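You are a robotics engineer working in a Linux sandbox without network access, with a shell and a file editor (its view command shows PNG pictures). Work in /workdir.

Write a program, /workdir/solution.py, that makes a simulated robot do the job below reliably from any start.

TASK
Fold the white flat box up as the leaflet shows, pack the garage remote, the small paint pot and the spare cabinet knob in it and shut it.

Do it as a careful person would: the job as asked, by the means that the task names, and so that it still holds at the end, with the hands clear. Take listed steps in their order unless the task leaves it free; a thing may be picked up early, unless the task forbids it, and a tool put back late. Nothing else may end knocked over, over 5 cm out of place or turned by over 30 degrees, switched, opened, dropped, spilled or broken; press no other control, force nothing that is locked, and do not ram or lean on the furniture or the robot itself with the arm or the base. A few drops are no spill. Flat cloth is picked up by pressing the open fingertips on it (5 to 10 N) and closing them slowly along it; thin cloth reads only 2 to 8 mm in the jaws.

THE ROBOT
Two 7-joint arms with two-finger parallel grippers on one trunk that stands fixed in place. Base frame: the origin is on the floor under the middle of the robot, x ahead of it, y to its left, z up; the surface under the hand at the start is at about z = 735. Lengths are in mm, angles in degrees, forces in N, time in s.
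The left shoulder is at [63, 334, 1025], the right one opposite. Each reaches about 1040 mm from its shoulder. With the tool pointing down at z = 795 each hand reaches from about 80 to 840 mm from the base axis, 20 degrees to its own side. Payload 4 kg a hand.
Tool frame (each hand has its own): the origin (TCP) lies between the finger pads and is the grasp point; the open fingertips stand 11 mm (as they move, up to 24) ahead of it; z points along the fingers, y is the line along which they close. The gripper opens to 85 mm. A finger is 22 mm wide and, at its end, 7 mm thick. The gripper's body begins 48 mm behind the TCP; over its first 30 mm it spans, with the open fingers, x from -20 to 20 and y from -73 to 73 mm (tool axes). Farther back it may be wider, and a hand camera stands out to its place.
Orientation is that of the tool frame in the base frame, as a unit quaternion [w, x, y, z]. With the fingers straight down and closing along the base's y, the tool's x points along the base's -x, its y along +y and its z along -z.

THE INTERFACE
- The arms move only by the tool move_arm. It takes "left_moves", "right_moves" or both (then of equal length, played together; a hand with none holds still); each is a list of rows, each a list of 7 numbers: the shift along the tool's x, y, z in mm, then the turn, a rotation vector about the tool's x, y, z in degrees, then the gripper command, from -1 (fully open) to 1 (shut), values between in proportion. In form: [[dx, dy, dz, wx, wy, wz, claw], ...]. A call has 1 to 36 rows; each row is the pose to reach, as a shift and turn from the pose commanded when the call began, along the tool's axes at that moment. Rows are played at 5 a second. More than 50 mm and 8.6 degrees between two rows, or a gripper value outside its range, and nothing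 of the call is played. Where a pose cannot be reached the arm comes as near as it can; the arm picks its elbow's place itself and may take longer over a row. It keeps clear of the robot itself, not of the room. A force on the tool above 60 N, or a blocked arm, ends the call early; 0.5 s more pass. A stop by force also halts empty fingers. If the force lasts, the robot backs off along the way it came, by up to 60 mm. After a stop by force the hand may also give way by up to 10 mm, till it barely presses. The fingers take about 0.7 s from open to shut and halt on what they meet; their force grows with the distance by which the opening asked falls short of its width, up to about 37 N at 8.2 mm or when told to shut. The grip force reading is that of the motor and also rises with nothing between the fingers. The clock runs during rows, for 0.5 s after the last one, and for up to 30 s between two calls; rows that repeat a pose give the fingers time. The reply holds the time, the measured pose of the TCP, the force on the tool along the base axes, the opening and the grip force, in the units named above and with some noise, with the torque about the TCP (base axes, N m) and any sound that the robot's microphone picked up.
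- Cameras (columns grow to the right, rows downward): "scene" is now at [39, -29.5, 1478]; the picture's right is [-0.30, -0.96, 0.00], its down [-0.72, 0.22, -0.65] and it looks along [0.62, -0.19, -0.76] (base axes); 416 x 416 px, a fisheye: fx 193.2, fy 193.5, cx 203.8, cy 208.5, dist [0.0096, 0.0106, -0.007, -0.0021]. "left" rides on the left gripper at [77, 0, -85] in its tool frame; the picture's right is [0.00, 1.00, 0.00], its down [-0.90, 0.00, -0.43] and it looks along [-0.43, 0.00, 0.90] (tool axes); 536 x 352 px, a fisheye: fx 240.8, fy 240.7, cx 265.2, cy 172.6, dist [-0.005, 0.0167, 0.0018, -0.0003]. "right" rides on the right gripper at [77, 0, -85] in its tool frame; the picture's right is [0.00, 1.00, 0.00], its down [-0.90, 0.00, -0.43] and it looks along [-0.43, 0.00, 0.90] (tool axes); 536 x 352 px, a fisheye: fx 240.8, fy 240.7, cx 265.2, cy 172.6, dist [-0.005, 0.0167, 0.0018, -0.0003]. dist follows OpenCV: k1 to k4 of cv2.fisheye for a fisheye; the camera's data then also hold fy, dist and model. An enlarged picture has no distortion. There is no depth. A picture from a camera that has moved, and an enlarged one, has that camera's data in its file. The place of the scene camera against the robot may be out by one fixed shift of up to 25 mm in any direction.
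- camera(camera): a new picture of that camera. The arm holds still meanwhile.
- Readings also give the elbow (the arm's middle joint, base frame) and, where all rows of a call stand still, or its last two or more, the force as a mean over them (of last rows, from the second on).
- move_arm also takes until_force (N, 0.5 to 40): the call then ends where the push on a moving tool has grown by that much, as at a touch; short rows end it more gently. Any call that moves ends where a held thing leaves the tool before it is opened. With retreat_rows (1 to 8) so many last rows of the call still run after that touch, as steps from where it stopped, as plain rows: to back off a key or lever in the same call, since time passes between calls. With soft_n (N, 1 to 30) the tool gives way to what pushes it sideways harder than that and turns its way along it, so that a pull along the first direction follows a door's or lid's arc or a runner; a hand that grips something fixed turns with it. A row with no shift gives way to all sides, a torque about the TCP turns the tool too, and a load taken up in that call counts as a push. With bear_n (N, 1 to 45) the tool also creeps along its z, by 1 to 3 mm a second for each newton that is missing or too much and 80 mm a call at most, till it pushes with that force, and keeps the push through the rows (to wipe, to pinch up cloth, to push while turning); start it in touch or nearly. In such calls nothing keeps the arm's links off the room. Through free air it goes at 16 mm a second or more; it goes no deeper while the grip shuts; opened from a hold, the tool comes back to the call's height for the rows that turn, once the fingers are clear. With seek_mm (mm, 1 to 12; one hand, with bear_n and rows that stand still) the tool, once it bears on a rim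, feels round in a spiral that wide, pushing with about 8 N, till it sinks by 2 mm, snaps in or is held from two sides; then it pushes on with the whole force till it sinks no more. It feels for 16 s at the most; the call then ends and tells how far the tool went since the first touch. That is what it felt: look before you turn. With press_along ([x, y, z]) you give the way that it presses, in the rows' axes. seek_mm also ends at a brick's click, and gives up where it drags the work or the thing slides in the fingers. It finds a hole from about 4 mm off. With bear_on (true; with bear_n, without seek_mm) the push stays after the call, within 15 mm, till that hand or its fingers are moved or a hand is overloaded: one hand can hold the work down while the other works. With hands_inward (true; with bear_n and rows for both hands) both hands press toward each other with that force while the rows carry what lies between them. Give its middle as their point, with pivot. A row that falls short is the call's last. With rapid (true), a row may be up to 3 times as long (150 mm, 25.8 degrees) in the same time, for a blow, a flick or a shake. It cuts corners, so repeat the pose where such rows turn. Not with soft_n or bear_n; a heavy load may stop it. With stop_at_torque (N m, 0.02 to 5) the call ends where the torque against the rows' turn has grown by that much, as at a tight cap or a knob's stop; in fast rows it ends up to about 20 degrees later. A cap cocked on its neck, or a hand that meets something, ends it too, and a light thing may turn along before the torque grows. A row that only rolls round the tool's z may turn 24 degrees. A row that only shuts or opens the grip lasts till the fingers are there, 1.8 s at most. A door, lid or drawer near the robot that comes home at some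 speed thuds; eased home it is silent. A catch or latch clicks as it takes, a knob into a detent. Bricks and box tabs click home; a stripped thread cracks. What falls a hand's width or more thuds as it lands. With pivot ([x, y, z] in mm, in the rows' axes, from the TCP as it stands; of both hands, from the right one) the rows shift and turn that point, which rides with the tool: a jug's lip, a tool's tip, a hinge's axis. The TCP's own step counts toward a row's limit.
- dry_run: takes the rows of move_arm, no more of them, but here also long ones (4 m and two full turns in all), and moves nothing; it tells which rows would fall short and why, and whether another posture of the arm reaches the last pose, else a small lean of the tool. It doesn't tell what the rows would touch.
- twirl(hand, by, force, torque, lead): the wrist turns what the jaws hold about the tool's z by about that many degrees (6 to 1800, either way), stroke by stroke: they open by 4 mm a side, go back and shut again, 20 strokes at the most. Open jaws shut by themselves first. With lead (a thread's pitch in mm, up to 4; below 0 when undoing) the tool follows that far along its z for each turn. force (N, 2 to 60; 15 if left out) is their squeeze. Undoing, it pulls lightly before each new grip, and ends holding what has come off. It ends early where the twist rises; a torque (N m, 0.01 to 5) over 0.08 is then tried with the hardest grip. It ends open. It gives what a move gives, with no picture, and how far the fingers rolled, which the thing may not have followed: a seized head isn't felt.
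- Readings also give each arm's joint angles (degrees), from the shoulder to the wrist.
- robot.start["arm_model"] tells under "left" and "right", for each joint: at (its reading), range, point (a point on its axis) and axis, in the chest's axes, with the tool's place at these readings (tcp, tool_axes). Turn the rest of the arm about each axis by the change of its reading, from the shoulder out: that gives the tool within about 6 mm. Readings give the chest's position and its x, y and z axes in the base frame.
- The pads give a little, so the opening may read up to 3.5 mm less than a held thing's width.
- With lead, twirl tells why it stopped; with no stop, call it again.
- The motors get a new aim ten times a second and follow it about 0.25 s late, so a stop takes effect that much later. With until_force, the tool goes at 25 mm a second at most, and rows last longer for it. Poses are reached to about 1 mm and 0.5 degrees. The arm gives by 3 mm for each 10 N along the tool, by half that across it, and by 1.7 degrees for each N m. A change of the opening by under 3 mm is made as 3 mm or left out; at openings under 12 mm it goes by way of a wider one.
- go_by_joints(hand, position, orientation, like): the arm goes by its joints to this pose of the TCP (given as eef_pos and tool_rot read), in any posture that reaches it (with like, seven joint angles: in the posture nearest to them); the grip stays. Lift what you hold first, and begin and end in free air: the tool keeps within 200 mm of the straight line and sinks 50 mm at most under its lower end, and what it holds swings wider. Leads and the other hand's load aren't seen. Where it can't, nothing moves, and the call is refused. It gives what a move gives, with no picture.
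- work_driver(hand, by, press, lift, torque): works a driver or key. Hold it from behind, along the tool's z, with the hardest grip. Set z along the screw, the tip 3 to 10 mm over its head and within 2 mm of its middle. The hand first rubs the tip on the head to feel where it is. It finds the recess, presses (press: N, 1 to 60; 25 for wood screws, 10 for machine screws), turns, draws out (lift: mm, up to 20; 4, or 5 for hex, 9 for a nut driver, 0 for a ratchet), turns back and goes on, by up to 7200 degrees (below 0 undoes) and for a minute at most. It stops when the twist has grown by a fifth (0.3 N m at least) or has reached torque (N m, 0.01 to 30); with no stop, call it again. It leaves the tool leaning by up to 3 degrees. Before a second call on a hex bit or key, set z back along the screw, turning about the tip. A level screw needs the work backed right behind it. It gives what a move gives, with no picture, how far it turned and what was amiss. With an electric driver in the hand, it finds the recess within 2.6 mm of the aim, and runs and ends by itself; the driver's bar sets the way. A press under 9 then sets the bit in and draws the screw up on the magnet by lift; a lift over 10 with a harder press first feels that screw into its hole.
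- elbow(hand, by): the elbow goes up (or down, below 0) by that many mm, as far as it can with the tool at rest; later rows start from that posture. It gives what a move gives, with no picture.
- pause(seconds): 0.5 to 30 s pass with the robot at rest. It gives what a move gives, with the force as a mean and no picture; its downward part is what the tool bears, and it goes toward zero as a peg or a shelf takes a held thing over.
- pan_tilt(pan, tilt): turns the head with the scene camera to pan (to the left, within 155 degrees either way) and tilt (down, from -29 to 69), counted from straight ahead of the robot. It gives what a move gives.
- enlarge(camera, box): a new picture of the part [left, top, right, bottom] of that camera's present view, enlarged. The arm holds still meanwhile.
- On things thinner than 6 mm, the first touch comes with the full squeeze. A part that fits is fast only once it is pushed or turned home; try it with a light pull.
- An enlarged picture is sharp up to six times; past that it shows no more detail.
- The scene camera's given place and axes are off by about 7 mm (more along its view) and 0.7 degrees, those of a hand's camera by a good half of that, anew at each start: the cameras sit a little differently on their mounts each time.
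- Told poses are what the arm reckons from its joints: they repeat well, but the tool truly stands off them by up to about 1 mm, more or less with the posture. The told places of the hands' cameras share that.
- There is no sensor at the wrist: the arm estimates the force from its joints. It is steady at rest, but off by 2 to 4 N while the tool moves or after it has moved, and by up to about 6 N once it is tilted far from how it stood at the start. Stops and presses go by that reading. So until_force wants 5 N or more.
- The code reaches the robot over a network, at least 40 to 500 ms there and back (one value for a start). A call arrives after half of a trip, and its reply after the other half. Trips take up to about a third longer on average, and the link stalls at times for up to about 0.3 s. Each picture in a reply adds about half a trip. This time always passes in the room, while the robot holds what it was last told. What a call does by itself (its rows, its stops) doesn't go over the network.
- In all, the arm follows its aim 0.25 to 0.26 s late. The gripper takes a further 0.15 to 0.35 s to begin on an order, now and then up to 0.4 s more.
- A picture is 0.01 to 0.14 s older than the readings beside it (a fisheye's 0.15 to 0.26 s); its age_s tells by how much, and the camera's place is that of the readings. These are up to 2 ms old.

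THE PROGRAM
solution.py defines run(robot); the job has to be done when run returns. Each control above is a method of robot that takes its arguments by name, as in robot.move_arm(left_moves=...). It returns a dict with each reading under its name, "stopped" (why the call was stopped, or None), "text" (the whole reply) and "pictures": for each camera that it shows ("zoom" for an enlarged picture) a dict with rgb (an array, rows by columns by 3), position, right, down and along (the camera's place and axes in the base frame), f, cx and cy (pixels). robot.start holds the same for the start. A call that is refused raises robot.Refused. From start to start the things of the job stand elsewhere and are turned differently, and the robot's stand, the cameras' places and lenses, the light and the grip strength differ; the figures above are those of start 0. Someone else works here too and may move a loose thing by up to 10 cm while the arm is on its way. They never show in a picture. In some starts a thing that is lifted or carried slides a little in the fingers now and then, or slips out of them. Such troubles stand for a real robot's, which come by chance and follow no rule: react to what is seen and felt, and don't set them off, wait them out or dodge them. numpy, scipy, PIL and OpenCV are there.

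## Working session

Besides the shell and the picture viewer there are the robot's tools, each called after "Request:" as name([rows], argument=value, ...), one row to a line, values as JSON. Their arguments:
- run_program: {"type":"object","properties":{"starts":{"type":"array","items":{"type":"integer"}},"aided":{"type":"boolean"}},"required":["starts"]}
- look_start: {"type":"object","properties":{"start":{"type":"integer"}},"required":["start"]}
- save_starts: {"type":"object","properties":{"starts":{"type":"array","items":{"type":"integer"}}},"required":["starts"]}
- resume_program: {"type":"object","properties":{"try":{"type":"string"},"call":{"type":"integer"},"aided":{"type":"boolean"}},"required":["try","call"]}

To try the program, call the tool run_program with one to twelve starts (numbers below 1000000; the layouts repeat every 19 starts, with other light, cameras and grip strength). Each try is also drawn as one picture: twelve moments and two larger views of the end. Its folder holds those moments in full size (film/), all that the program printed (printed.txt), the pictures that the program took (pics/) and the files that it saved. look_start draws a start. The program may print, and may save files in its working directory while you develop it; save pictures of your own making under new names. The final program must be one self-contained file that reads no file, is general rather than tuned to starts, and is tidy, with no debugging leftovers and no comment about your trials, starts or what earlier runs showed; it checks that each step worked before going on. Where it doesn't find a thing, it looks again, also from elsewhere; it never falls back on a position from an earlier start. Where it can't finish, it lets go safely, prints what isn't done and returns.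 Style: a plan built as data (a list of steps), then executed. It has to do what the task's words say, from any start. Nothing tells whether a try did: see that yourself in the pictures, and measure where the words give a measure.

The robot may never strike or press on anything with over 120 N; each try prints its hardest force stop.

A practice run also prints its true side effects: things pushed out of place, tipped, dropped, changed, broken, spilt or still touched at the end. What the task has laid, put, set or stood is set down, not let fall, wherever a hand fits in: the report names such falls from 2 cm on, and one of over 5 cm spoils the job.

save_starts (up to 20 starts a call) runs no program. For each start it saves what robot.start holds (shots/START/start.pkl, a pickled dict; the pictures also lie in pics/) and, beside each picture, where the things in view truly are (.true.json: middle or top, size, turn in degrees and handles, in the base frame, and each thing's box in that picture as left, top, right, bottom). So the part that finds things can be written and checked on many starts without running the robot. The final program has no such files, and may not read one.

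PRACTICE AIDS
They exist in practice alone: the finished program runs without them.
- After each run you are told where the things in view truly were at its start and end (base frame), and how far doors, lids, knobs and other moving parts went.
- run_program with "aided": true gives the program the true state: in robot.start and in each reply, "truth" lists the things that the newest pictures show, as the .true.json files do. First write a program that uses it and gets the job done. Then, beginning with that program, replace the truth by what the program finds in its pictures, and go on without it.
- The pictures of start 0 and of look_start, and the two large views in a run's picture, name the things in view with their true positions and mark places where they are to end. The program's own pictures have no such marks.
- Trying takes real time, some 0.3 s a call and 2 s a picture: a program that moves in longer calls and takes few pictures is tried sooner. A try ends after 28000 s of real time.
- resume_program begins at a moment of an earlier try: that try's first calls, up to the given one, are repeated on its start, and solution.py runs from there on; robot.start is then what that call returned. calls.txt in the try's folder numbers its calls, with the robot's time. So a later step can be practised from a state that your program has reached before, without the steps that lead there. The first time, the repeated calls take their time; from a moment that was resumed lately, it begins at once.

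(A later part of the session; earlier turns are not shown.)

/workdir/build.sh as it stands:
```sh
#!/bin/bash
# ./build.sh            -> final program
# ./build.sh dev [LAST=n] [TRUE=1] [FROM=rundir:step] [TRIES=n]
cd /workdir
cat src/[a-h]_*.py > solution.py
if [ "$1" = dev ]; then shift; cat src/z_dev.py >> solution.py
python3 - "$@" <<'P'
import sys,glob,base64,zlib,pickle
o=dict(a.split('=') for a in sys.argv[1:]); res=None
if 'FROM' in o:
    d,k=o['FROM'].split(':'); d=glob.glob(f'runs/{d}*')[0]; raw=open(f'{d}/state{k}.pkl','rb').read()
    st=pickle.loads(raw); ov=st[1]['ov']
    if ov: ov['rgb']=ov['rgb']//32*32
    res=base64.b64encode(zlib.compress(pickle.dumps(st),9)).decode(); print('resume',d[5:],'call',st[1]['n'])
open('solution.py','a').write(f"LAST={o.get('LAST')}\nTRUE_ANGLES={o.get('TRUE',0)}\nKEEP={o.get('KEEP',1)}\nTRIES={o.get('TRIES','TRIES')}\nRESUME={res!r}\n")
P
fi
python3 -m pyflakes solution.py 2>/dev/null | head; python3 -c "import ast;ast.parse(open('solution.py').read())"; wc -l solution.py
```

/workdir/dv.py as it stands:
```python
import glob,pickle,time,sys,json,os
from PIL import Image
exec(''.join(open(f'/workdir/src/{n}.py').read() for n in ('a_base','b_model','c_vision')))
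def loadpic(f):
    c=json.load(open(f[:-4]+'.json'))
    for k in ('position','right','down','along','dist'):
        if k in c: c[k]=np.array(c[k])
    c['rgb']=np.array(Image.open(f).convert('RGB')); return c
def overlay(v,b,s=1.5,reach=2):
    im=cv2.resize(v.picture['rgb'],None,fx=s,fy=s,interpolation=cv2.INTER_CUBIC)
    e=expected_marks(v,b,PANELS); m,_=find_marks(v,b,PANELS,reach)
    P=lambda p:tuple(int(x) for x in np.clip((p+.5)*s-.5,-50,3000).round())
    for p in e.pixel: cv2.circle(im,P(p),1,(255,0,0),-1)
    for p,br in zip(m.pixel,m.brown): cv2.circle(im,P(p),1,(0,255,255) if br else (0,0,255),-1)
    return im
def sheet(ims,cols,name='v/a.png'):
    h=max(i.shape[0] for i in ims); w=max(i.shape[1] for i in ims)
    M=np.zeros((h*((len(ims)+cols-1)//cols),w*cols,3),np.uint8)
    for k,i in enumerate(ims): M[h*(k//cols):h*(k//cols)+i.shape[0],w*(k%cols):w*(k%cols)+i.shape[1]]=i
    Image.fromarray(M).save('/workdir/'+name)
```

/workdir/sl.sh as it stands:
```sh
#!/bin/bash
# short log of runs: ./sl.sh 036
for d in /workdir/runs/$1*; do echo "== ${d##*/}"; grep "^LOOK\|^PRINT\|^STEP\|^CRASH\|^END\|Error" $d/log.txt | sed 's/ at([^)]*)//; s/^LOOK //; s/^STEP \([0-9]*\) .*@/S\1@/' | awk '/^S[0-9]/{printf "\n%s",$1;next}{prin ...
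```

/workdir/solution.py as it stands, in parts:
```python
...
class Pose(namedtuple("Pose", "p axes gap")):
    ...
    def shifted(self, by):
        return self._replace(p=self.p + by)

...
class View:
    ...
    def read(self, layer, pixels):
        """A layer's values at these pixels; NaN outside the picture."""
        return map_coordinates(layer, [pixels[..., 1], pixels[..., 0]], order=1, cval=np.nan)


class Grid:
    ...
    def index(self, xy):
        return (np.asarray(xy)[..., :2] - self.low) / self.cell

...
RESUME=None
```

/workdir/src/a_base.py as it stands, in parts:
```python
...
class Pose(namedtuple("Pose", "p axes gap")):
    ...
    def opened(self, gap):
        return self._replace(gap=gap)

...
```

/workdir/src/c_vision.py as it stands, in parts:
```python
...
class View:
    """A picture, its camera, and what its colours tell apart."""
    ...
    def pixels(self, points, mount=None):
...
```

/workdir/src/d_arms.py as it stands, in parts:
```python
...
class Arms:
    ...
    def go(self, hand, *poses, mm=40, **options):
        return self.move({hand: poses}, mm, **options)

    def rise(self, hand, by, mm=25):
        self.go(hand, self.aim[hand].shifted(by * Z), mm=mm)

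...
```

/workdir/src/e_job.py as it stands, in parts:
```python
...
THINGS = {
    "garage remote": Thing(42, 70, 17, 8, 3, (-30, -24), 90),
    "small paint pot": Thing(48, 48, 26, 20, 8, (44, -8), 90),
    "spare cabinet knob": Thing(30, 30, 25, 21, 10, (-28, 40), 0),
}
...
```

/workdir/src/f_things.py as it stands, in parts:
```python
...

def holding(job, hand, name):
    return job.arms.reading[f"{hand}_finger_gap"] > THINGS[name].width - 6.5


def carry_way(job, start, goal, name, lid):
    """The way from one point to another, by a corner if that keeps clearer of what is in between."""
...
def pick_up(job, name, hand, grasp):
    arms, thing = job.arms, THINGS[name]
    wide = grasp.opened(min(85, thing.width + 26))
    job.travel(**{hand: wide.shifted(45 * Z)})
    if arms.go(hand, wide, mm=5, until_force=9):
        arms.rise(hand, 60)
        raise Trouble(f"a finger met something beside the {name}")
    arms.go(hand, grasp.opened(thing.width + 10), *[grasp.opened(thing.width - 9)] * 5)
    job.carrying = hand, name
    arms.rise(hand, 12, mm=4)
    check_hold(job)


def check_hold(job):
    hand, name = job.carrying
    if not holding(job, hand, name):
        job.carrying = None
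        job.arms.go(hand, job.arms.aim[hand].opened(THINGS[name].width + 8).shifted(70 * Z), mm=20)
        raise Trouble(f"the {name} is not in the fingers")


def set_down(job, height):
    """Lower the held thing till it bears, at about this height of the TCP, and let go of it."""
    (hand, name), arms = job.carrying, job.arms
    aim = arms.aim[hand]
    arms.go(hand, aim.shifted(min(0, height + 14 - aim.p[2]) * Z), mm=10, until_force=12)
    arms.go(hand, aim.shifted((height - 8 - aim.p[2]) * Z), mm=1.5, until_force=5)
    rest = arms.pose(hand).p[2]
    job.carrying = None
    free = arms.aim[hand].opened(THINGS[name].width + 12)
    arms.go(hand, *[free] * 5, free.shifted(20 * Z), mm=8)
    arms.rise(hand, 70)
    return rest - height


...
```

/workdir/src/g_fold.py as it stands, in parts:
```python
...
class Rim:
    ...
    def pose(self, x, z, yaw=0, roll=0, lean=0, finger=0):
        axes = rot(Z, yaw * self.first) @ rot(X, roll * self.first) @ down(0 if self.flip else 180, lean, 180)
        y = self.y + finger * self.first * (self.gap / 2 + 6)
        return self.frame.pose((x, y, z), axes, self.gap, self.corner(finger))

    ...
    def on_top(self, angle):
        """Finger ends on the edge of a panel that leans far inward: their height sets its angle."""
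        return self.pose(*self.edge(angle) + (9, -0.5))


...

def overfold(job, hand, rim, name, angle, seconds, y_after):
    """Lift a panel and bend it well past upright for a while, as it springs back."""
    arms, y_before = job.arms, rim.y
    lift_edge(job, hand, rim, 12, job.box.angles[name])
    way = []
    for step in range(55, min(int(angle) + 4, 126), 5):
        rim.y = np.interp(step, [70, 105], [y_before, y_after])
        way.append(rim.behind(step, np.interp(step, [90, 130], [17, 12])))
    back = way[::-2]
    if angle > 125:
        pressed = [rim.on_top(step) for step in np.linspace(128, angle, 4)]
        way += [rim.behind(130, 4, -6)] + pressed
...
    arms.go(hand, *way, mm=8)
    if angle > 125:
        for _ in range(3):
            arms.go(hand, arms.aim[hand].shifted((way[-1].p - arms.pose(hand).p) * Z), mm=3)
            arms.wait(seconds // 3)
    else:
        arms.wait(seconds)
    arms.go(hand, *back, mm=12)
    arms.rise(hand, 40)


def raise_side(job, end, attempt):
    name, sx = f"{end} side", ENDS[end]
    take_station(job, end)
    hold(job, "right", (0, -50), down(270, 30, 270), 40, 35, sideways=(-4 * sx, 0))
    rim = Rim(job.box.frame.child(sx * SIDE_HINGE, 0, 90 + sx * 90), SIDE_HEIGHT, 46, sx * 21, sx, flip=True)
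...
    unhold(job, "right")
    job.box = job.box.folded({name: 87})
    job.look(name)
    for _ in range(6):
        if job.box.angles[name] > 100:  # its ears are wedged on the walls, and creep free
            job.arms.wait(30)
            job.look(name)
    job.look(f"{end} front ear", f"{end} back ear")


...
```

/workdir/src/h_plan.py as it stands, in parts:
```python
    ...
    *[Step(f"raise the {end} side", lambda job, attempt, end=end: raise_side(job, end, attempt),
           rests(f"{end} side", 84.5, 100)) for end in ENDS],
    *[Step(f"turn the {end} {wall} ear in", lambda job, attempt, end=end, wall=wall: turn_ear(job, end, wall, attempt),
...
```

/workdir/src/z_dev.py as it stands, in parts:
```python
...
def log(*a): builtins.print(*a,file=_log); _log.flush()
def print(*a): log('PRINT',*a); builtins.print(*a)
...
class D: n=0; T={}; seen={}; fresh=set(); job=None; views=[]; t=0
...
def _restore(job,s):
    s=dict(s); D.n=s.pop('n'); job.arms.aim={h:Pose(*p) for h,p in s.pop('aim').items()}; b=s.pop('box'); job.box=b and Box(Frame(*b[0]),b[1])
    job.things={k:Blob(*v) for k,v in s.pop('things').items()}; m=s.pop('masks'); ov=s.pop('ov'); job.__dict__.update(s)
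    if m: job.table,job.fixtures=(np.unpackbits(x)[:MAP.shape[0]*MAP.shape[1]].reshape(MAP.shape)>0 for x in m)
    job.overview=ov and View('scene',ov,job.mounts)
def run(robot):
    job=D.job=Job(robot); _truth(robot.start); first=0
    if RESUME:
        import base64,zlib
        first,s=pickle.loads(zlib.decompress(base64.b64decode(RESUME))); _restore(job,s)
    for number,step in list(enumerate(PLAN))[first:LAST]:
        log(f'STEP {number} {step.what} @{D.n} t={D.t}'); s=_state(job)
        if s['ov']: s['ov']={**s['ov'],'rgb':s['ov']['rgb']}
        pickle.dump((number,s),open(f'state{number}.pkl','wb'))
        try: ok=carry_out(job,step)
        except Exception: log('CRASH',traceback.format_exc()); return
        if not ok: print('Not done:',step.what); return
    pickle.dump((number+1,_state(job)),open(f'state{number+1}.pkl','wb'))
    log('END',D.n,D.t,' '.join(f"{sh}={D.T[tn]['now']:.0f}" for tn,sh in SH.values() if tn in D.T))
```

```bash
cd /workdir; ./sl.sh 036
```

```text
== 036_start0

S0@0
S1@6
S2@38 | [57] err(0.1,-0.4,-0.4)
S3@60 | [73] err(-0.5,-0.3,0.1) | [102] err(0.2,-0.3,-0.5) Ns=83.9/85 | [104] err(0.1,-0.2,-0.5) Nf=-7.3/-8 Nb=-7.8/-7 | [112] err(0.1,0.2,-0.4) | [137] err(0.6,-0.1,-0.6) Ns=84.4/86 | [139] err(0.6,-0.3,-0.6) Nf=-8.6/-9 Nb=-9.1/-9 | [164] err(-0.4,-0.7,0.2) Ns=85.7/87 | [166] err(-0.4,-0.7,0.2) Nf=-12.1/-12 Nb=-12.7/-12
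S4@166 | [174] err(0.2,0.1,-0.3) | [203] err(-0.3,-0.8,0.3) Fs=85.1/85 | [205] err(-0.3,-0.6,0.3) Ff=-7.0/-7 Fb=-6.4/-7
S5@205 | [221] err(0.5,0.3,-0.4) Ff=93.4/93
S6@221 | [237] err(-0.1,0.2,-0.5) Fb=93.8/94
S7@237 | [245] err(-0.3,-0.8,0.2) | [261] err(-0.2,-0.8,-0.0) Nf=92.8/93
S8@261 | [277] err(0.6,-0.6,-0.1) Nb=93.7/93
S9@277 | [308] err(-0.3,-0.3,0.0) | [318] err(-0.2,-0.7,0.0) FW=89.0/90
S10@318 | [338] err(0.5,-0.8,0.1) BW=22.8/24 Lid=11.2/10 | END 338 864.3 Ns=89 Fs=89 Nf=90 Ff=90 Nb=93 Fb=94 FW=90 WT=90 IW=90 BW=24 Lid=10 Fl=1 Fw=0 Nw=0

== 036_start11

S0@0
S1@6
S2@38
S3@38 | [51] err(0.3,-0.7,0.0) | [59] err(0.2,-0.8,-0.6) | [87] err(0.2,-0.1,0.0) Ns=84.1/85 | [89] err(0.1,-0.2,0.0) Nf=-8.3/-8 Nb=-8.7/-8 | [114] err(0.5,-0.0,-0.0) Ns=84.4/86 | [116] err(0.7,-0.2,-0.1) Nf=-9.1/-9 Nb=-9.5/-9 | [141] err(0.1,-0.1,-0.1) Ns=85.3/87 | [143] err(0.2,-0.1,-0.1) Nf=-11.8/-12 Nb=-12.2/-12
S4@143 | [156] err(0.6,0.5,-0.2) | [164] err(0.3,-0.2,-0.1) | [194] err(-0.4,0.1,-0.4) Fs=83.1/83 | [196] err(-0.5,0.0,-0.4) Ff=-8.4/-8 Fb=-7.7/-8 | [223] err(0.3,0.6,-0.3) Fs=83.4/83 | [225] err(0.2,0.4,-0.3) Ff=-10.6/-11 Fb=-10.4/-11 | [252] err(0.0,-0.0,0.1) Fs=80.8/81 | [254] err(0.0,-0.1,0.1) Ff=-12.9/-13 Fb=-12.6/-13 | PRINT Not done: raise the far side

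== 036_start15

S0@0
S1@6
S2@38 | [57] err(1.0,1.0,-0.1)
S3@60 | [73] err(0.5,0.5,0.0) | [81] err(0.3,0.8,-0.2) | [89] err(-0.1,1.0,-0.4) | [118] err(-0.0,1.0,0.3) Ns=84.0/85 | [120] err(-0.1,0.9,0.3) Nf=-6.5/-6 Nb=-6.7/-6 | [145] err(-0.3,1.2,-0.3) Ns=84.4/85 | [147] err(-0.2,1.3,-0.3) Nf=-8.1/-8 Nb=-8.3/-8 | [173] err(-0.3,0.5,0.2) Ns=85.4/86 | [175] err(-0.0,0.7,0.1) Nf=-11.2/-11 Nb=-11.3/-11
S4@175 | [183] err(0.9,0.9,0.2) | [213] err(0.4,0.9,-0.1) Fs=85.2/85 | [215] err(0.4,1.1,-0.1) Ff=-6.6/-6 Fb=-5.8/-6
S5@215 | [232] err(0.1,1.3,0.1) Ff=93.3/93
S6@232 | [249] err(-0.1,0.9,-0.2) Fb=93.3/94
S7@249 | [265] err(0.1,1.1,-0.0) Nf=93.2/93
S8@265 | [282] err(0.4,1.4,0.1) Nb=93.8/93
S9@282 | [315] err(0.5,0.7,0.2) | [325] err(0.4,0.4,0.2) FW=89.2/90
S10@325 | [346] err(-0.1,0.4,0.2) BW=21.0/22 Lid=14.6/12 | END 346 900.5 Ns=89 Fs=89 Nf=90 Ff=90 Nb=93 Fb=93 FW=90 WT=89 IW=90 BW=22 Lid=12 Fl=1 Fw=0 Nw=0

== 036_start8

S0@0
S1@6
S2@38
S3@38 | [51] err(-0.2,0.9,0.3) | [79] err(-0.4,1.1,-0.2) Ns=84.1/86 | [81] err(-0.4,1.1,-0.2) Nf=-8.6/-9 Nb=-9.4/-9 | [106] err(-0.6,0.9,-0.3) Ns=84.8/86 | [108] err(-0.6,0.8,-0.3) Nf=-10.4/-11 Nb=-11.1/-11
S4@108 | [137] err(-0.7,0.3,0.4) Fs=83.0/83 | [139] err(-0.7,0.3,0.4) Ff=-8.5/-9 Fb=-8.6/-9 | [147] err(-0.3,0.3,0.0) | [173] err(-0.7,0.8,0.4) Fs=83.2/83 | [175] err(-0.7,1.0,0.5) Ff=-11.0/-11 Fb=-10.9/-11 | [201] err(-0.2,0.7,-0.1) Fs=82.7/83 | [203] err(-0.4,0.4,-0.1) Ff=-13.5/-14 Fb=-13.5/-14 | PRINT Not done: raise the far side
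```

```bash
cd /workdir; grep "overfold\b.*[NF]s=\|overfold.wait\|^LOOK.*[NF]s=" runs/036_start11/log.txt | sed 's/R([^)]*) g[0-9]* F([^)]*)//; s/raise_side.//; s/overfold//g' | cut -c1-110; sed -n '/^STEP 4/,/^STEP 5/p' runs/036_start0/log.txt | grep "overfold" | sed 's/R([^)]*) g[0-9]* F([^)]*)//; s/raise_side.//; s/overfold//g' | cut -c1-110
```

```text
  [71] .lift_edge L(-150.9,-19.5,4.3) g46 F(-8,-5,-2) Ns=8
  [72] .lift_edge L(-137.9,-20.2,20.8) g47 F(-14,1,3) Ns=35
  [73]  L(-47.4,40.8,36.4) g46 F(-3,1,8) Ns=140 Nf=-11 Nb=-11
  [74]  L(-46.8,40.8,35.3) g47 F(-2,2,9) Ns=142 Nf=-14 Nb=-14
  [75] .wait L(-46.4,40.8,35.0) g47 F(-2,2,8)  Nf=-17 Nb=-16
  [77] .wait L(-46.3,40.8,35.0) g47 F(-2,1,8) 
  [79] .wait L(-45.6,40.7,34.0) g47 F(-1,2,8)  Nf=-19
  [80]  L(-93.4,40.1,54.0) g46 F(-0,0,-0) Ns=137 Nf=-9 Nb=-9
LOOK [87] at(438.2,70.9,0.0) err(0.2,-0.1,0.0) Ns=84.1/85
  [100]  L(-45.9,39.3,36.6) g46 F(-2,-0,5) Ns=140 Nf=-12 Nb=-12
  [101]  L(-44.6,39.4,34.6) g46 F(-1,0,8) Ns=142 Nf=-17 Nb=-17
  [102] .wait L(-44.4,39.4,34.3) g46 F(-1,0,8) 
  [104] .wait L(-44.0,39.5,34.2) g47 F(0,0,9) 
  [106] .wait L(-43.7,39.3,33.7) g47 F(-0,0,9)  Ns=144 Nf=-22 Nb=-21
  [107]  L(-95.2,39.7,54.9) g46 F(0,0,1) Ns=136 Nf=-9 Nb=-9
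LOOK [114] at(436.5,71.0,-0.0) err(0.5,-0.0,-0.0) Ns=84.4/86
  [127]  L(-45.3,39.8,35.1) g46 F(-4,1,7) Ns=142 Nf=-16 Nb=-16
  [128]  L(-44.1,39.5,33.7) g47 F(-3,2,9) Ns=144 Nf=-20 Nb=-20
  [129] .wait L(-43.8,39.5,33.4) g47 F(-3,1,8)  Nf=-22 Nb=-22
  [131] .wait L(-43.3,39.5,32.6) g47 F(-2,0,9) 
  [133] .wait L(-43.3,39.5,32.6) g47 F(-2,0,10)  Nf=-26 Nb=-26
  [134]  L(-95.2,40.5,54.4) g46 F(-1,1,-1) Ns=135 Nf=-12 Nb=-12
LOOK [141] at(435.1,70.9,-0.1) err(0.1,-0.1,-0.1) Ns=85.3/87
  [177] .lift_edge L(151.3,-19.2,7.4) g45 F(10,-3,-2) Fs=12
  [178] .lift_edge L(137.4,-18.7,23.6) g46 F(10,1,2) Fs=38
  [179]  L(47.6,40.6,37.8) g46 F(3,1,9) Fs=138 Ff=-5 Fb=-5
  [180]  L(45.5,40.4,35.8) g46 F(-1,1,12) Fs=141 Ff=-12 Fb=-12
  [181] .wait L(45.2,40.4,34.6) g46 F(-1,1,10)  Ff=-17 Fb=-17
  [183] .wait L(45.3,40.4,34.4) g46 F(-1,1,10) 
  [184]  L(44.9,40.3,34.0) g46 F(-1,1,11) Fs=143 Ff=-19 Fb=-19
  [185] .wait L(45.2,40.4,34.0) g46 F(-2,1,11) 
  [186]  L(94.3,40.7,54.2) g46 F(-2,1,1) Fs=83 Ff=-8 Fb=-8
LOOK [194] at(370.6,70.1,0.6) err(-0.4,0.1,-0.4) Fs=83.1/83
  [208]  L(46.2,39.7,36.0) g46 F(3,2,6) Fs=141 Ff=-13 Fb=-13
  [210] .wait L(44.9,39.4,33.8) g46 F(-0,3,10)  Fs=143 Ff=-20 Fb=-20
  [212] .wait L(45.0,39.4,33.8) g46 F(0,3,10) 
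  [214] .wait L(44.9,39.5,33.0) g46 F(-1,3,11)  Ff=-23 Fb=-23
  [215]  L(94.1,40.0,54.3) g46 F(-2,0,0) Fs=83 Ff=-11 Fb=-11
LOOK [223] at(371.3,70.6,0.7) err(0.3,0.6,-0.3) Fs=83.4/83
  [237]  L(45.8,40.1,35.2) g46 F(2,1,5) Fs=142 Ff=-16 Fb=-16
  [238]  L(44.2,39.9,33.1) g46 F(-1,2,10) Fs=144 Ff=-22 Fb=-22
  [239] .wait L(44.0,40.0,32.6) g46 F(-1,2,9)  Ff=-24 Fb=-24
  [241] .wait L(43.9,40.2,32.2) g46 F(0,2,9)  Fs=146 Ff=-26 Fb=-26
  [243] .wait L(43.7,40.1,32.0) g46 F(0,2,9)  box(373,72,736 y-179 t0)
  [244]  L(94.2,39.3,55.5) g46 F(-2,1,-2) Fs=81 Ff=-13 Fb=-13
LOOK [252] at(373.0,72.0,1.1) err(0.0,-0.0,0.1) Fs=80.8/81
  [182] .lift_edge L(160.9,-22.3,4.1) g46 F(-0,1,-0)
  [183] .lift_edge L(161.3,-22.0,-0.2) g46 F(-3,1,4)
  [184] .lift_edge L(153.1,-22.3,-0.1) g46 F(6,-1,1)
  [185] .lift_edge L(152.7,-22.1,-0.1) g46 F(13,-2,-2)
  [186] .lift_edge L(150.6,-19.6,6.8) g46 F(10,-1,-3) Fs=11
  [187] .lift_edge L(134.6,-19.3,23.1) g46 F(10,1,0) Fs=40
  [188]  L(46.7,39.8,38.0) g46 F(2,2,6) Fs=137 Ff=-4 Fb=-4
  [189]  L(45.2,39.6,36.2) g47 F(-2,2,9) Fs=140 Ff=-10 Fb=-10
  [190] .wait L(44.9,39.7,35.4) g47 F(-1,1,8)  Ff=-13 Fb=-13
  [191]  L(44.5,39.5,34.8) g47 F(-3,2,10) Fs=142
  [192] .wait L(44.4,39.4,34.3) g47 F(-3,1,10)  Ff=-17 Fb=-17
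  [193]  L(44.1,39.4,34.1) g47 F(-3,1,9)
  [194] .wait L(44.3,39.4,34.0) g47 F(-3,1,9) 
  [195]  L(94.1,40.1,54.1) g46 F(-1,0,-2) Fs=85 Ff=-7 Fb=-7
  [196] .rise L(93.8,39.9,94.4) g46 F(-1,0,-1)
```

```bash
cd /workdir; python3 - <<'E'
s=open('src/g_fold.py').read()
s=s.replace("back = pressed[::-1] + [rim.on_top(step) for step in (115, 100, 85)]","back = pressed[::-1] + [rim.on_top(step).shifted(up * Z) for step, up in ((118, 0), (108, 2), (100, 5))]")
s=s.replace('''    overfold(job, "left", rim, name, 143 + 1.5 * attempt * (job.box.angles[name] > 70), 45, -sx * 40)
''','''    nearly = job.box.angles[name] > 78
    overfold(job, "left", rim, name, *((120, 9) if nearly and attempt % 2 else (143 + nearly, 45)), -sx * 40)
''')
open('src/g_fold.py','w').write(s)
s=open('src/h_plan.py').read()
s=s.replace('84.5, 100','83.5, 100')
open('src/h_plan.py','w').write(s)
s=open('src/z_dev.py').read()
s=s.replace("first,s=pickle.loads(zlib.decompress(base64.b64decode(RESUME))); _restore(job,s)",
 "first,s=min(pickle.loads(zlib.decompress(base64.b64decode(RESUME))),key=lambda e:abs(e[1].get('t',0)-robot.start['t'])); s.pop('t',0); _restore(job,s)")
s=s.replace("n=D.n,\n","n=D.n,t=D.t,\n")
open('src/z_dev.py','w').write(s)
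s=open('build.sh').read()
a=s.index("    d,k=o['FROM']"); b=s.index("open('solution.py','a')")
s=s[:a]+'''    sts=[]
    for e in o['FROM'].split(','):
        d,k=e.split(':'); d=sorted(glob.glob(f'runs/{d}*'),key=len)[0]; st=pickle.load(open(f'{d}/state{k}.pkl','rb')); ov=st[1]['ov']
        if ov: ov['rgb']=ov['rgb']//32*32
        if 't' not in st[1]:
            import re; t=re.findall(rf"(?:@{st[1]['n']} t=|END {st[1]['n']} )([0-9.]+)",open(f'{d}/log.txt').read()); st[1]['t']=float(t[-1])
        sts.append(st); print('resume',d[5:],'call',st[1]['n'])
    res=base64.b64encode(zlib.compress(pickle.dumps(sts),9)).decode()
'''+s[b:]
open('build.sh','w').write(s)
E
./build.sh dev TRUE=1 TRIES=2 FROM=036_start0:11,036_start15:11
```

```text
resume 036_start0 call 338
resume 036_start15 call 346
1588 solution.py
```

Request:
resume_program(try="036_start0", call=338, aided=true)

```text
start 0: the program ran to its end; ended at 1243 s after 170 calls; force stops 0; side effects: none; picture: runs/037_start0/film.png
truly, at the start (base frame, mm): white flat box middle [483.0, 128.0, 736.0], turned -179.0 degrees; garage remote middle [586.0, 393.0, 743.0], turned -97.0 degrees; white flat box inside top [483.0, 126.0, 738.0], turned -179.0 degrees; small paint pot middle [445.0, -327.0, 748.0], turned 23.0 degrees; spare cabinet knob middle [460.0, 378.0, 747.0], turned -33.0 degrees; white flat box inner wall middle [480.0, 305.0, 736.0], turned to -0.0 degrees (shut 90.0, open 0.0); white flat box wall top middle [481.0, 276.0, 736.0], turned to -0.0 degrees (shut 90.0, open 0.0); white flat box front wall middle [481.0, 246.0, 736.0], turned to -0.0 degrees (shut 90.0, open 0.0); white flat box left front ear middle [594.0, 247.0, 736.0], turned to -0.0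 degrees (shut 90.0, open 0.0); white flat box right front ear middle [368.0, 244.0, 736.0], turned to -0.0 degrees (shut 90.0, open 0.0); white flat box right back ear middle [371.0, 9.0, 736.0], turned to 0.0 degrees (shut 90.0, open 0.0); white flat box right lid wing middle [383.0, -108.0, 736.0], turned to 0.0 degrees (shut 90.0, open 0.0); white flat box back wall middle [484.0, 9.0, 736.0], turned to -0.0 degrees (shut 90.0, open 0.0); white flat box lid middle [485.0, -104.0, 736.0], turned to 0.0 degrees (shut 90.0, open 0.0); white flat box right side middle [369.0, 126.0, 736.0], turned to 0.0 degrees (shut 90.0, open 0.0); white flat box lid flap middle [487.0, -212.0, 736.0], turned to 0.0 degrees (shut 90.0, open 0.0)
truly, at the end (base frame, mm): 
truly, parts that move: white flat box inner wall turns from 90 (shut) to 0 (open) degrees: -0 at the start, -0 to 108.9 on the way, 89.5 at the end; white flat box wall top turns from 90 (shut) to 0 (open) degrees: -0 at the start, -0.2 to 97.9 on the way, 89.7 at the end; white flat box front wall turns from 90 (shut) to 0 (open) degrees: -0 at the start, -0.8 to 90.6 on the way, 89.5 at the end; white flat box left front ear turns from 90 (shut) to 0 (open) degrees: -0 at the start, -17.9 to 157.1 on the way, 89.6 at the end; white flat box right front ear turns from 90 (shut) to 0 (open) degrees: -0 at the start, -26.4 to 156.6 on the way, 89.6 at the end; white flat box right back ear turns from 90 (shut) to 0 (open) degrees: 0 at the start, -26.3 to 156.9 on the way, 92.7 at the end; white flat box right lid wing turns from 90 (shut) to 0 (open) degrees: 0 at the start, 0 to 152.9 on the way, 91.6 at the end; white flat box back wall turns from 90 (shut) to 0 (open) degrees: -0 at the start, -1 to 72.3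 on the way, 17.8 at the end
pack the spare cabinet knob: the spare cabinet knob is not in the fingers
pack the spare cabinet knob: the spare cabinet knob is not in the fingers
Not done: pack the spare cabinet knob
```

```bash
cd /workdir; ./sl.sh 037
```

```text
== 037_start0

S11@338 | [369] err(0.3,-0.7,0.0) Nw=90.1/92 BW=18.4/19 Lid=7.1/6
S12@369 | [377] err(0.4,-0.0,0.2) BW=18.4/19 Lid=7.9/7 | [410] err(-0.4,-0.1,-0.5) Fw=92.5/92 BW=17.9/19 Lid=7.3/6
S13@410 | [435] err(0.2,-0.5,-0.4) Fl=57.1/57 BW=17.8/18 Lid=6.3/6
S14@435 | [455] err(0.2,-0.5,-0.4) BW=17.8/18 Lid=6.3/6
S15@455 | [475] err(0.2,-0.5,-0.4) BW=17.7/18 Lid=6.3/6
S16@475 | PRINT pack the spare cabinet knob: the spare cabinet knob is not in the fingers | [493] err(0.2,-0.5,-0.4) BW=17.8/18 Lid=6.3/6 | PRINT pack the spare cabinet knob: the spare cabinet knob is not in the fingers | [508] err(0.2,-0.5,-0.4) BW=17.7/18 Lid=6.3/6 | PRINT Not done: pack the spare cabinet knob
```

```bash
cd /workdir; sed -n '/^STEP 11/,/^STEP 12/p' runs/037_start0/log.txt | grep "=\|box" | sed 's/crease_lid_part.//; s/overfold//g' | cut -c1-150 | head -24;  sed -n '/^STEP 14/,$p' runs/037_start0/log.txt | grep -v "park.travel\|hand_view" | cut -c1-130 | head -52
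```

```text
STEP 11 fold the near wing in @338 t=0
  [339] travel.travel R(-0.8,-247.9,130.9) g39 F(0,-1,0) Ns=89 Fs=89 Nb=93 Fb=94 WT=90 IW=90 BW=24 Lid=10 box(438,70,736 y-180 t0) remote(586,393,743 
  [340] lay_lid_flat R(0.0,-294.4,9.6) g39 F(-1,-1,1) BW=20 Lid=4 box(438,61,776 y-180 t23)
  [346] travel.travel L(-149.4,-245.0,24.5) g40 F(0,2,-1) Nf=90
  [352] .lift_edge L(-137.9,-244.0,4.0) g40 F(-11,-1,-1) Nw=9
  [353] .lift_edge L(-119.2,-244.5,20.1) g40 F(-8,1,-1) Nw=47
  [354]  L(-41.4,-209.1,25.5) g40 F(-0,0,3) Nw=148
  [355]  L(-39.7,-209.0,22.8) g40 F(1,0,4) Nw=152
  [361]  L(-77.1,-208.0,51.5) g40 F(-1,1,-2) Nw=92
  [366] _run_code.R(0.1,-248.1,132.0) g40 F(1,-1,-0) Lid=6 box(439,70,736 y-180 t0)
  [367] park.travel R(-59.4,-529.1,303.6) g46 F(1,-0,2) Ff=90 FW=90
LOOK [369] at(439.3,69.3,0.0) err(0.3,-0.7,0.0) Nw=90.1/92 BW=18.4/19 Lid=7.1/6
STEP 12 fold the far wing in @369 t=945.2
STEP 14 pack the garage remote @435 t=1100.0
SURVEY [438] remote(591,396) pot(442,-427) knob(459,374) stations [440, 426]
  [439] see_thing.travel L(121.7,326.0,119.6) g85 F(1,1,-0)
  [442] travel.travel L(150.4,328.2,53.2) g69 F(-0,0,0)
  [443] pack.pick_up L(149.7,328.1,8.4) g69 F(-1,1,-1)
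  [444] pack.pick_up L(150.5,327.8,3.7) g42 F(-1,1,0)
  [445] pick_up.rise L(150.3,327.7,15.6) g42 F(-0,0,-1) remote(586,393,756 y-97 t0)
  [446] pack.carry L(93.2,267.6,37.7) g42 F(1,1,-1) remote(528,333,777 y-96 t0)
  [447] pack.carry L(-0.0,164.9,37.5) g42 F(-0,2,-0) remote(434,231,777 y-94 t0)
  [448] pack.carry L(-30.4,-23.9,75.3) g42 F(1,1,0) remote(403,42,815 y-91 t0)
  [449] pack.set_down L(-30.4,-23.7,19.1) g42 F(0,1,1) remote(403,43,759 y-91 t0)
  [450] pack.set_down L(-29.7,-24.3,6.6) g42 F(1,1,1) remote(403,42,747 y-91 t0) ## stopped in row 12 (left hand): the force on th
  [451] pack.set_down L(-30.0,-23.9,29.5) g54 F(0,1,-2)
  [452] set_down.rise L(-30.6,-24.3,98.9) g54 F(0,0,-1)
LOOK [455] at(432.2,66.5,-0.4) err(0.2,-0.5,-0.4) BW=17.8/18 Lid=6.3/6
STEP 15 pack the small paint pot @455 t=1139.5
SURVEY [458] pot(442,-427) knob(459,375) stations [440, 426]
  [459] see_thing.travel R(-21.4,-485.5,120.6) g85 F(-1,-0,2)
  [462] travel.travel R(15.4,-493.3,60.1) g73 F(0,0,0)
  [463] pack.pick_up R(14.7,-493.4,14.1) g73 F(-1,0,1)
  [464] pack.pick_up R(15.2,-493.3,9.3) g47 F(-1,0,1)
  [465] pick_up.rise R(15.6,-493.3,20.0) g47 F(-1,1,1) pot(444,-427,759 y24 t0)
  [466] pack.carry R(161.0,-361.6,41.7) g47 F(-1,1,-0) pot(591,-297,781 y24 t0)
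  [467] pack.carry R(158.6,0.7,42.4) g47 F(0,-0,-1) pot(591,66,781 y23 t0)
  [468] pack.carry R(42.9,-8.1,80.5) g47 F(0,1,-0) pot(475,58,820 y23 t0)
  [469] pack.set_down R(43.1,-8.2,24.7) g47 F(-0,1,1) pot(475,58,764 y23 t0)
  [470] pack.set_down R(43.4,-7.1,11.9) g47 F(-1,-0,1) pot(476,59,751 y23 t0) ## stopped in row 13 (right hand): the force on the 
  [471] pack.set_down R(42.9,-7.6,34.9) g60 F(-1,-1,2)
  [472] set_down.rise R(42.7,-8.2,105.1) g60 F(-1,1,1)
LOOK [475] at(432.2,66.5,-0.4) err(0.2,-0.5,-0.4) BW=17.7/18 Lid=6.3/6
STEP 16 pack the spare cabinet knob @475 t=1185.4
SURVEY [478] knob(459,375) stations [440, 426]
  [479] see_thing.travel L(-9.5,304.5,119.3) g85 F(-1,-0,0)
  [482] travel.travel L(25.1,311.8,58.2) g55 F(1,0,-1)
  [483] pack.pick_up L(25.6,311.2,13.3) g55 F(1,1,-1)
  [484] pack.pick_up L(25.6,311.4,9.9) g30 F(1,1,-1)
  [485] pick_up.rise L(25.4,311.8,21.6) g30 F(-1,1,-2) knob(460,378,759 y-32 t0)
  [486] pack.carry L(10.9,224.4,44.0) g24 F(-0,1,1) knob(465,318,759 y-55 t116)
  [487] pack.carry L(10.9,224.3,43.8) g21 F(0,2,0) knob(502,351,747 y-45 t180) ## stopped in row 1 (left hand): the held thing lef
  [488] pack.carry L(0.1,165.1,43.3) g21 F(-0,1,-0) R(-48.2,-527.6,303.9) g46 F(1,1,1)
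  [489] carry.check_hold L(0.0,165.0,115.3) g38 F(1,1,0)
PRINT pack the spare cabinet knob: the spare cabinet knob is not in the fingers
  [490] _run_code.let_go L(-0.2,165.3,177.1) g50 F(-0,0,-1)
LOOK [493] at(432.2,66.5,-0.4) err(0.2,-0.5,-0.4) BW=17.8/18 Lid=6.3/6
SURVEY [496] knob(498,349) stations [440, 426]
  [497] see_thing.travel L(28.6,281.5,119.2) g85 F(-0,-0,2)
  [500] travel.travel L(69.8,285.5,58.5) g56 F(-1,-0,-0)
  [501] pack.pick_up L(70.0,286.0,13.2) g56 F(-1,1,0)
  [502] pack.pick_up L(70.1,285.8,9.6) g22 F(-0,1,1)
  [503] pick_up.rise L(69.9,286.2,21.2) g22 F(0,1,-1) knob(503,351,758 y-45 t179)
  [504] pick_up.check_hold L(69.7,284.9,92.6) g38 F(-0,1,0)
PRINT pack the spare cabinet knob: the spare cabinet knob is not in the fingers
```

```bash
cd /workdir; python3 - <<'E'
from dv import *
ims=[]
for n in (481,499,493-1):
    p=pickle.load(open(f'runs/037_start0/views/{n:04d}.pkl','rb')); v=View(p['camera'],p['picture'],p['mounts'])
    k=p['T']['spare cabinet knob']; print(k)
    u,w=v.pixels(np.array(k['centre'])).astype(int); r=36
    ims.append(cv2.resize(v.picture['rgb'][max(0,w-r):w+r,max(0,u-r):u+r],(300,300),interpolation=cv2.INTER_CUBIC) if n!=492 else v.picture['rgb'][50:350,50:350])
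sheet(ims,3)
E
```

```text
{'name': 'spare cabinet knob', 'centre': [460.0, 378.0, 747.0], 'size': [30.0, 30.0, 25.0], 'yaw': -33.0, 'tilt': 0, 'foot_top_z': [735.0, 760.0]}
{'name': 'spare cabinet knob', 'centre': [502.0, 351.0, 747.0], 'size': [30.0, 30.0, 25.0], 'yaw': -45.0, 'tilt': 180, 'foot_top_z': [735.0, 760.0]}
{'name': 'spare cabinet knob', 'centre': [502.0, 351.0, 747.0], 'size': [30.0, 30.0, 25.0], 'yaw': -45.0, 'tilt': 180, 'foot_top_z': [735.0, 760.0]}
```

View /workdir/v/a.png

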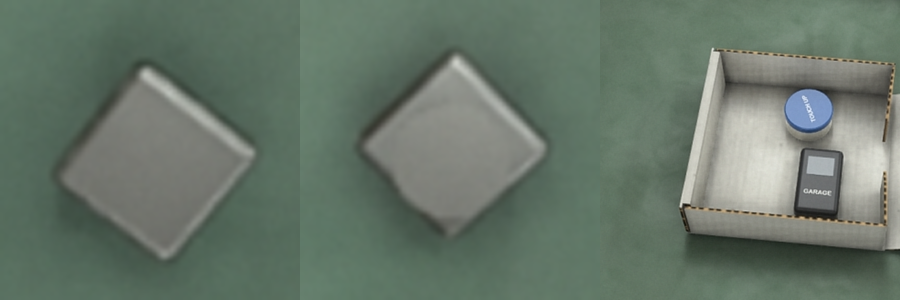

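```bash
cd /workdir; python3 - <<'E'
s=open('src/f_things.py').read()
s=s.replace('''def holding(job, hand, name):
    return job.arms.reading[f"{hand}_finger_gap"] > THINGS[name].width - 6.5


''','')
s=s.replace("*[grasp.opened(thing.width - 9)] * 5)","*[grasp.opened(0)] * 6)")
s=s.replace('''    if not holding(job, hand, name):
        job.carrying = None
        job.arms.go(hand, job.arms.aim[hand].opened(THINGS[name].width + 8).shifted(70 * Z), mm=20)
''','''    if job.arms.pose(hand).gap < 6:
        job.carrying = None
        job.arms.rise(hand, 70)
''')
s=s.replace("free = arms.aim[hand].opened(THINGS[name].width + 12)","free = arms.aim[hand].opened(min(85, arms.pose(hand).gap + 12))")
open('src/f_things.py','w').write(s)
E
sed -n '1,3p' runs/037_start0/calls.txt | cut -c1-150; wc -l runs/037_start0/calls.txt; tail -2 runs/037_start0/calls.txt | cut -c1-150; ./build.sh dev TRUE=1 TRIES=2 FROM=037_start0:16
```

```text
1 1.4 s pan_tilt
2 6.5 s move_arm
3 8.6 s move_arm
508 runs/037_start0/calls.txt
507 1242.9 s enlarge
508 1243.3 s enlarge
resume 037_start0 call 475
1584 solution.py
```

```bash
cd /workdir; ./build.sh dev TRUE=1 TRIES=3
```

```text
1584 solution.py
```

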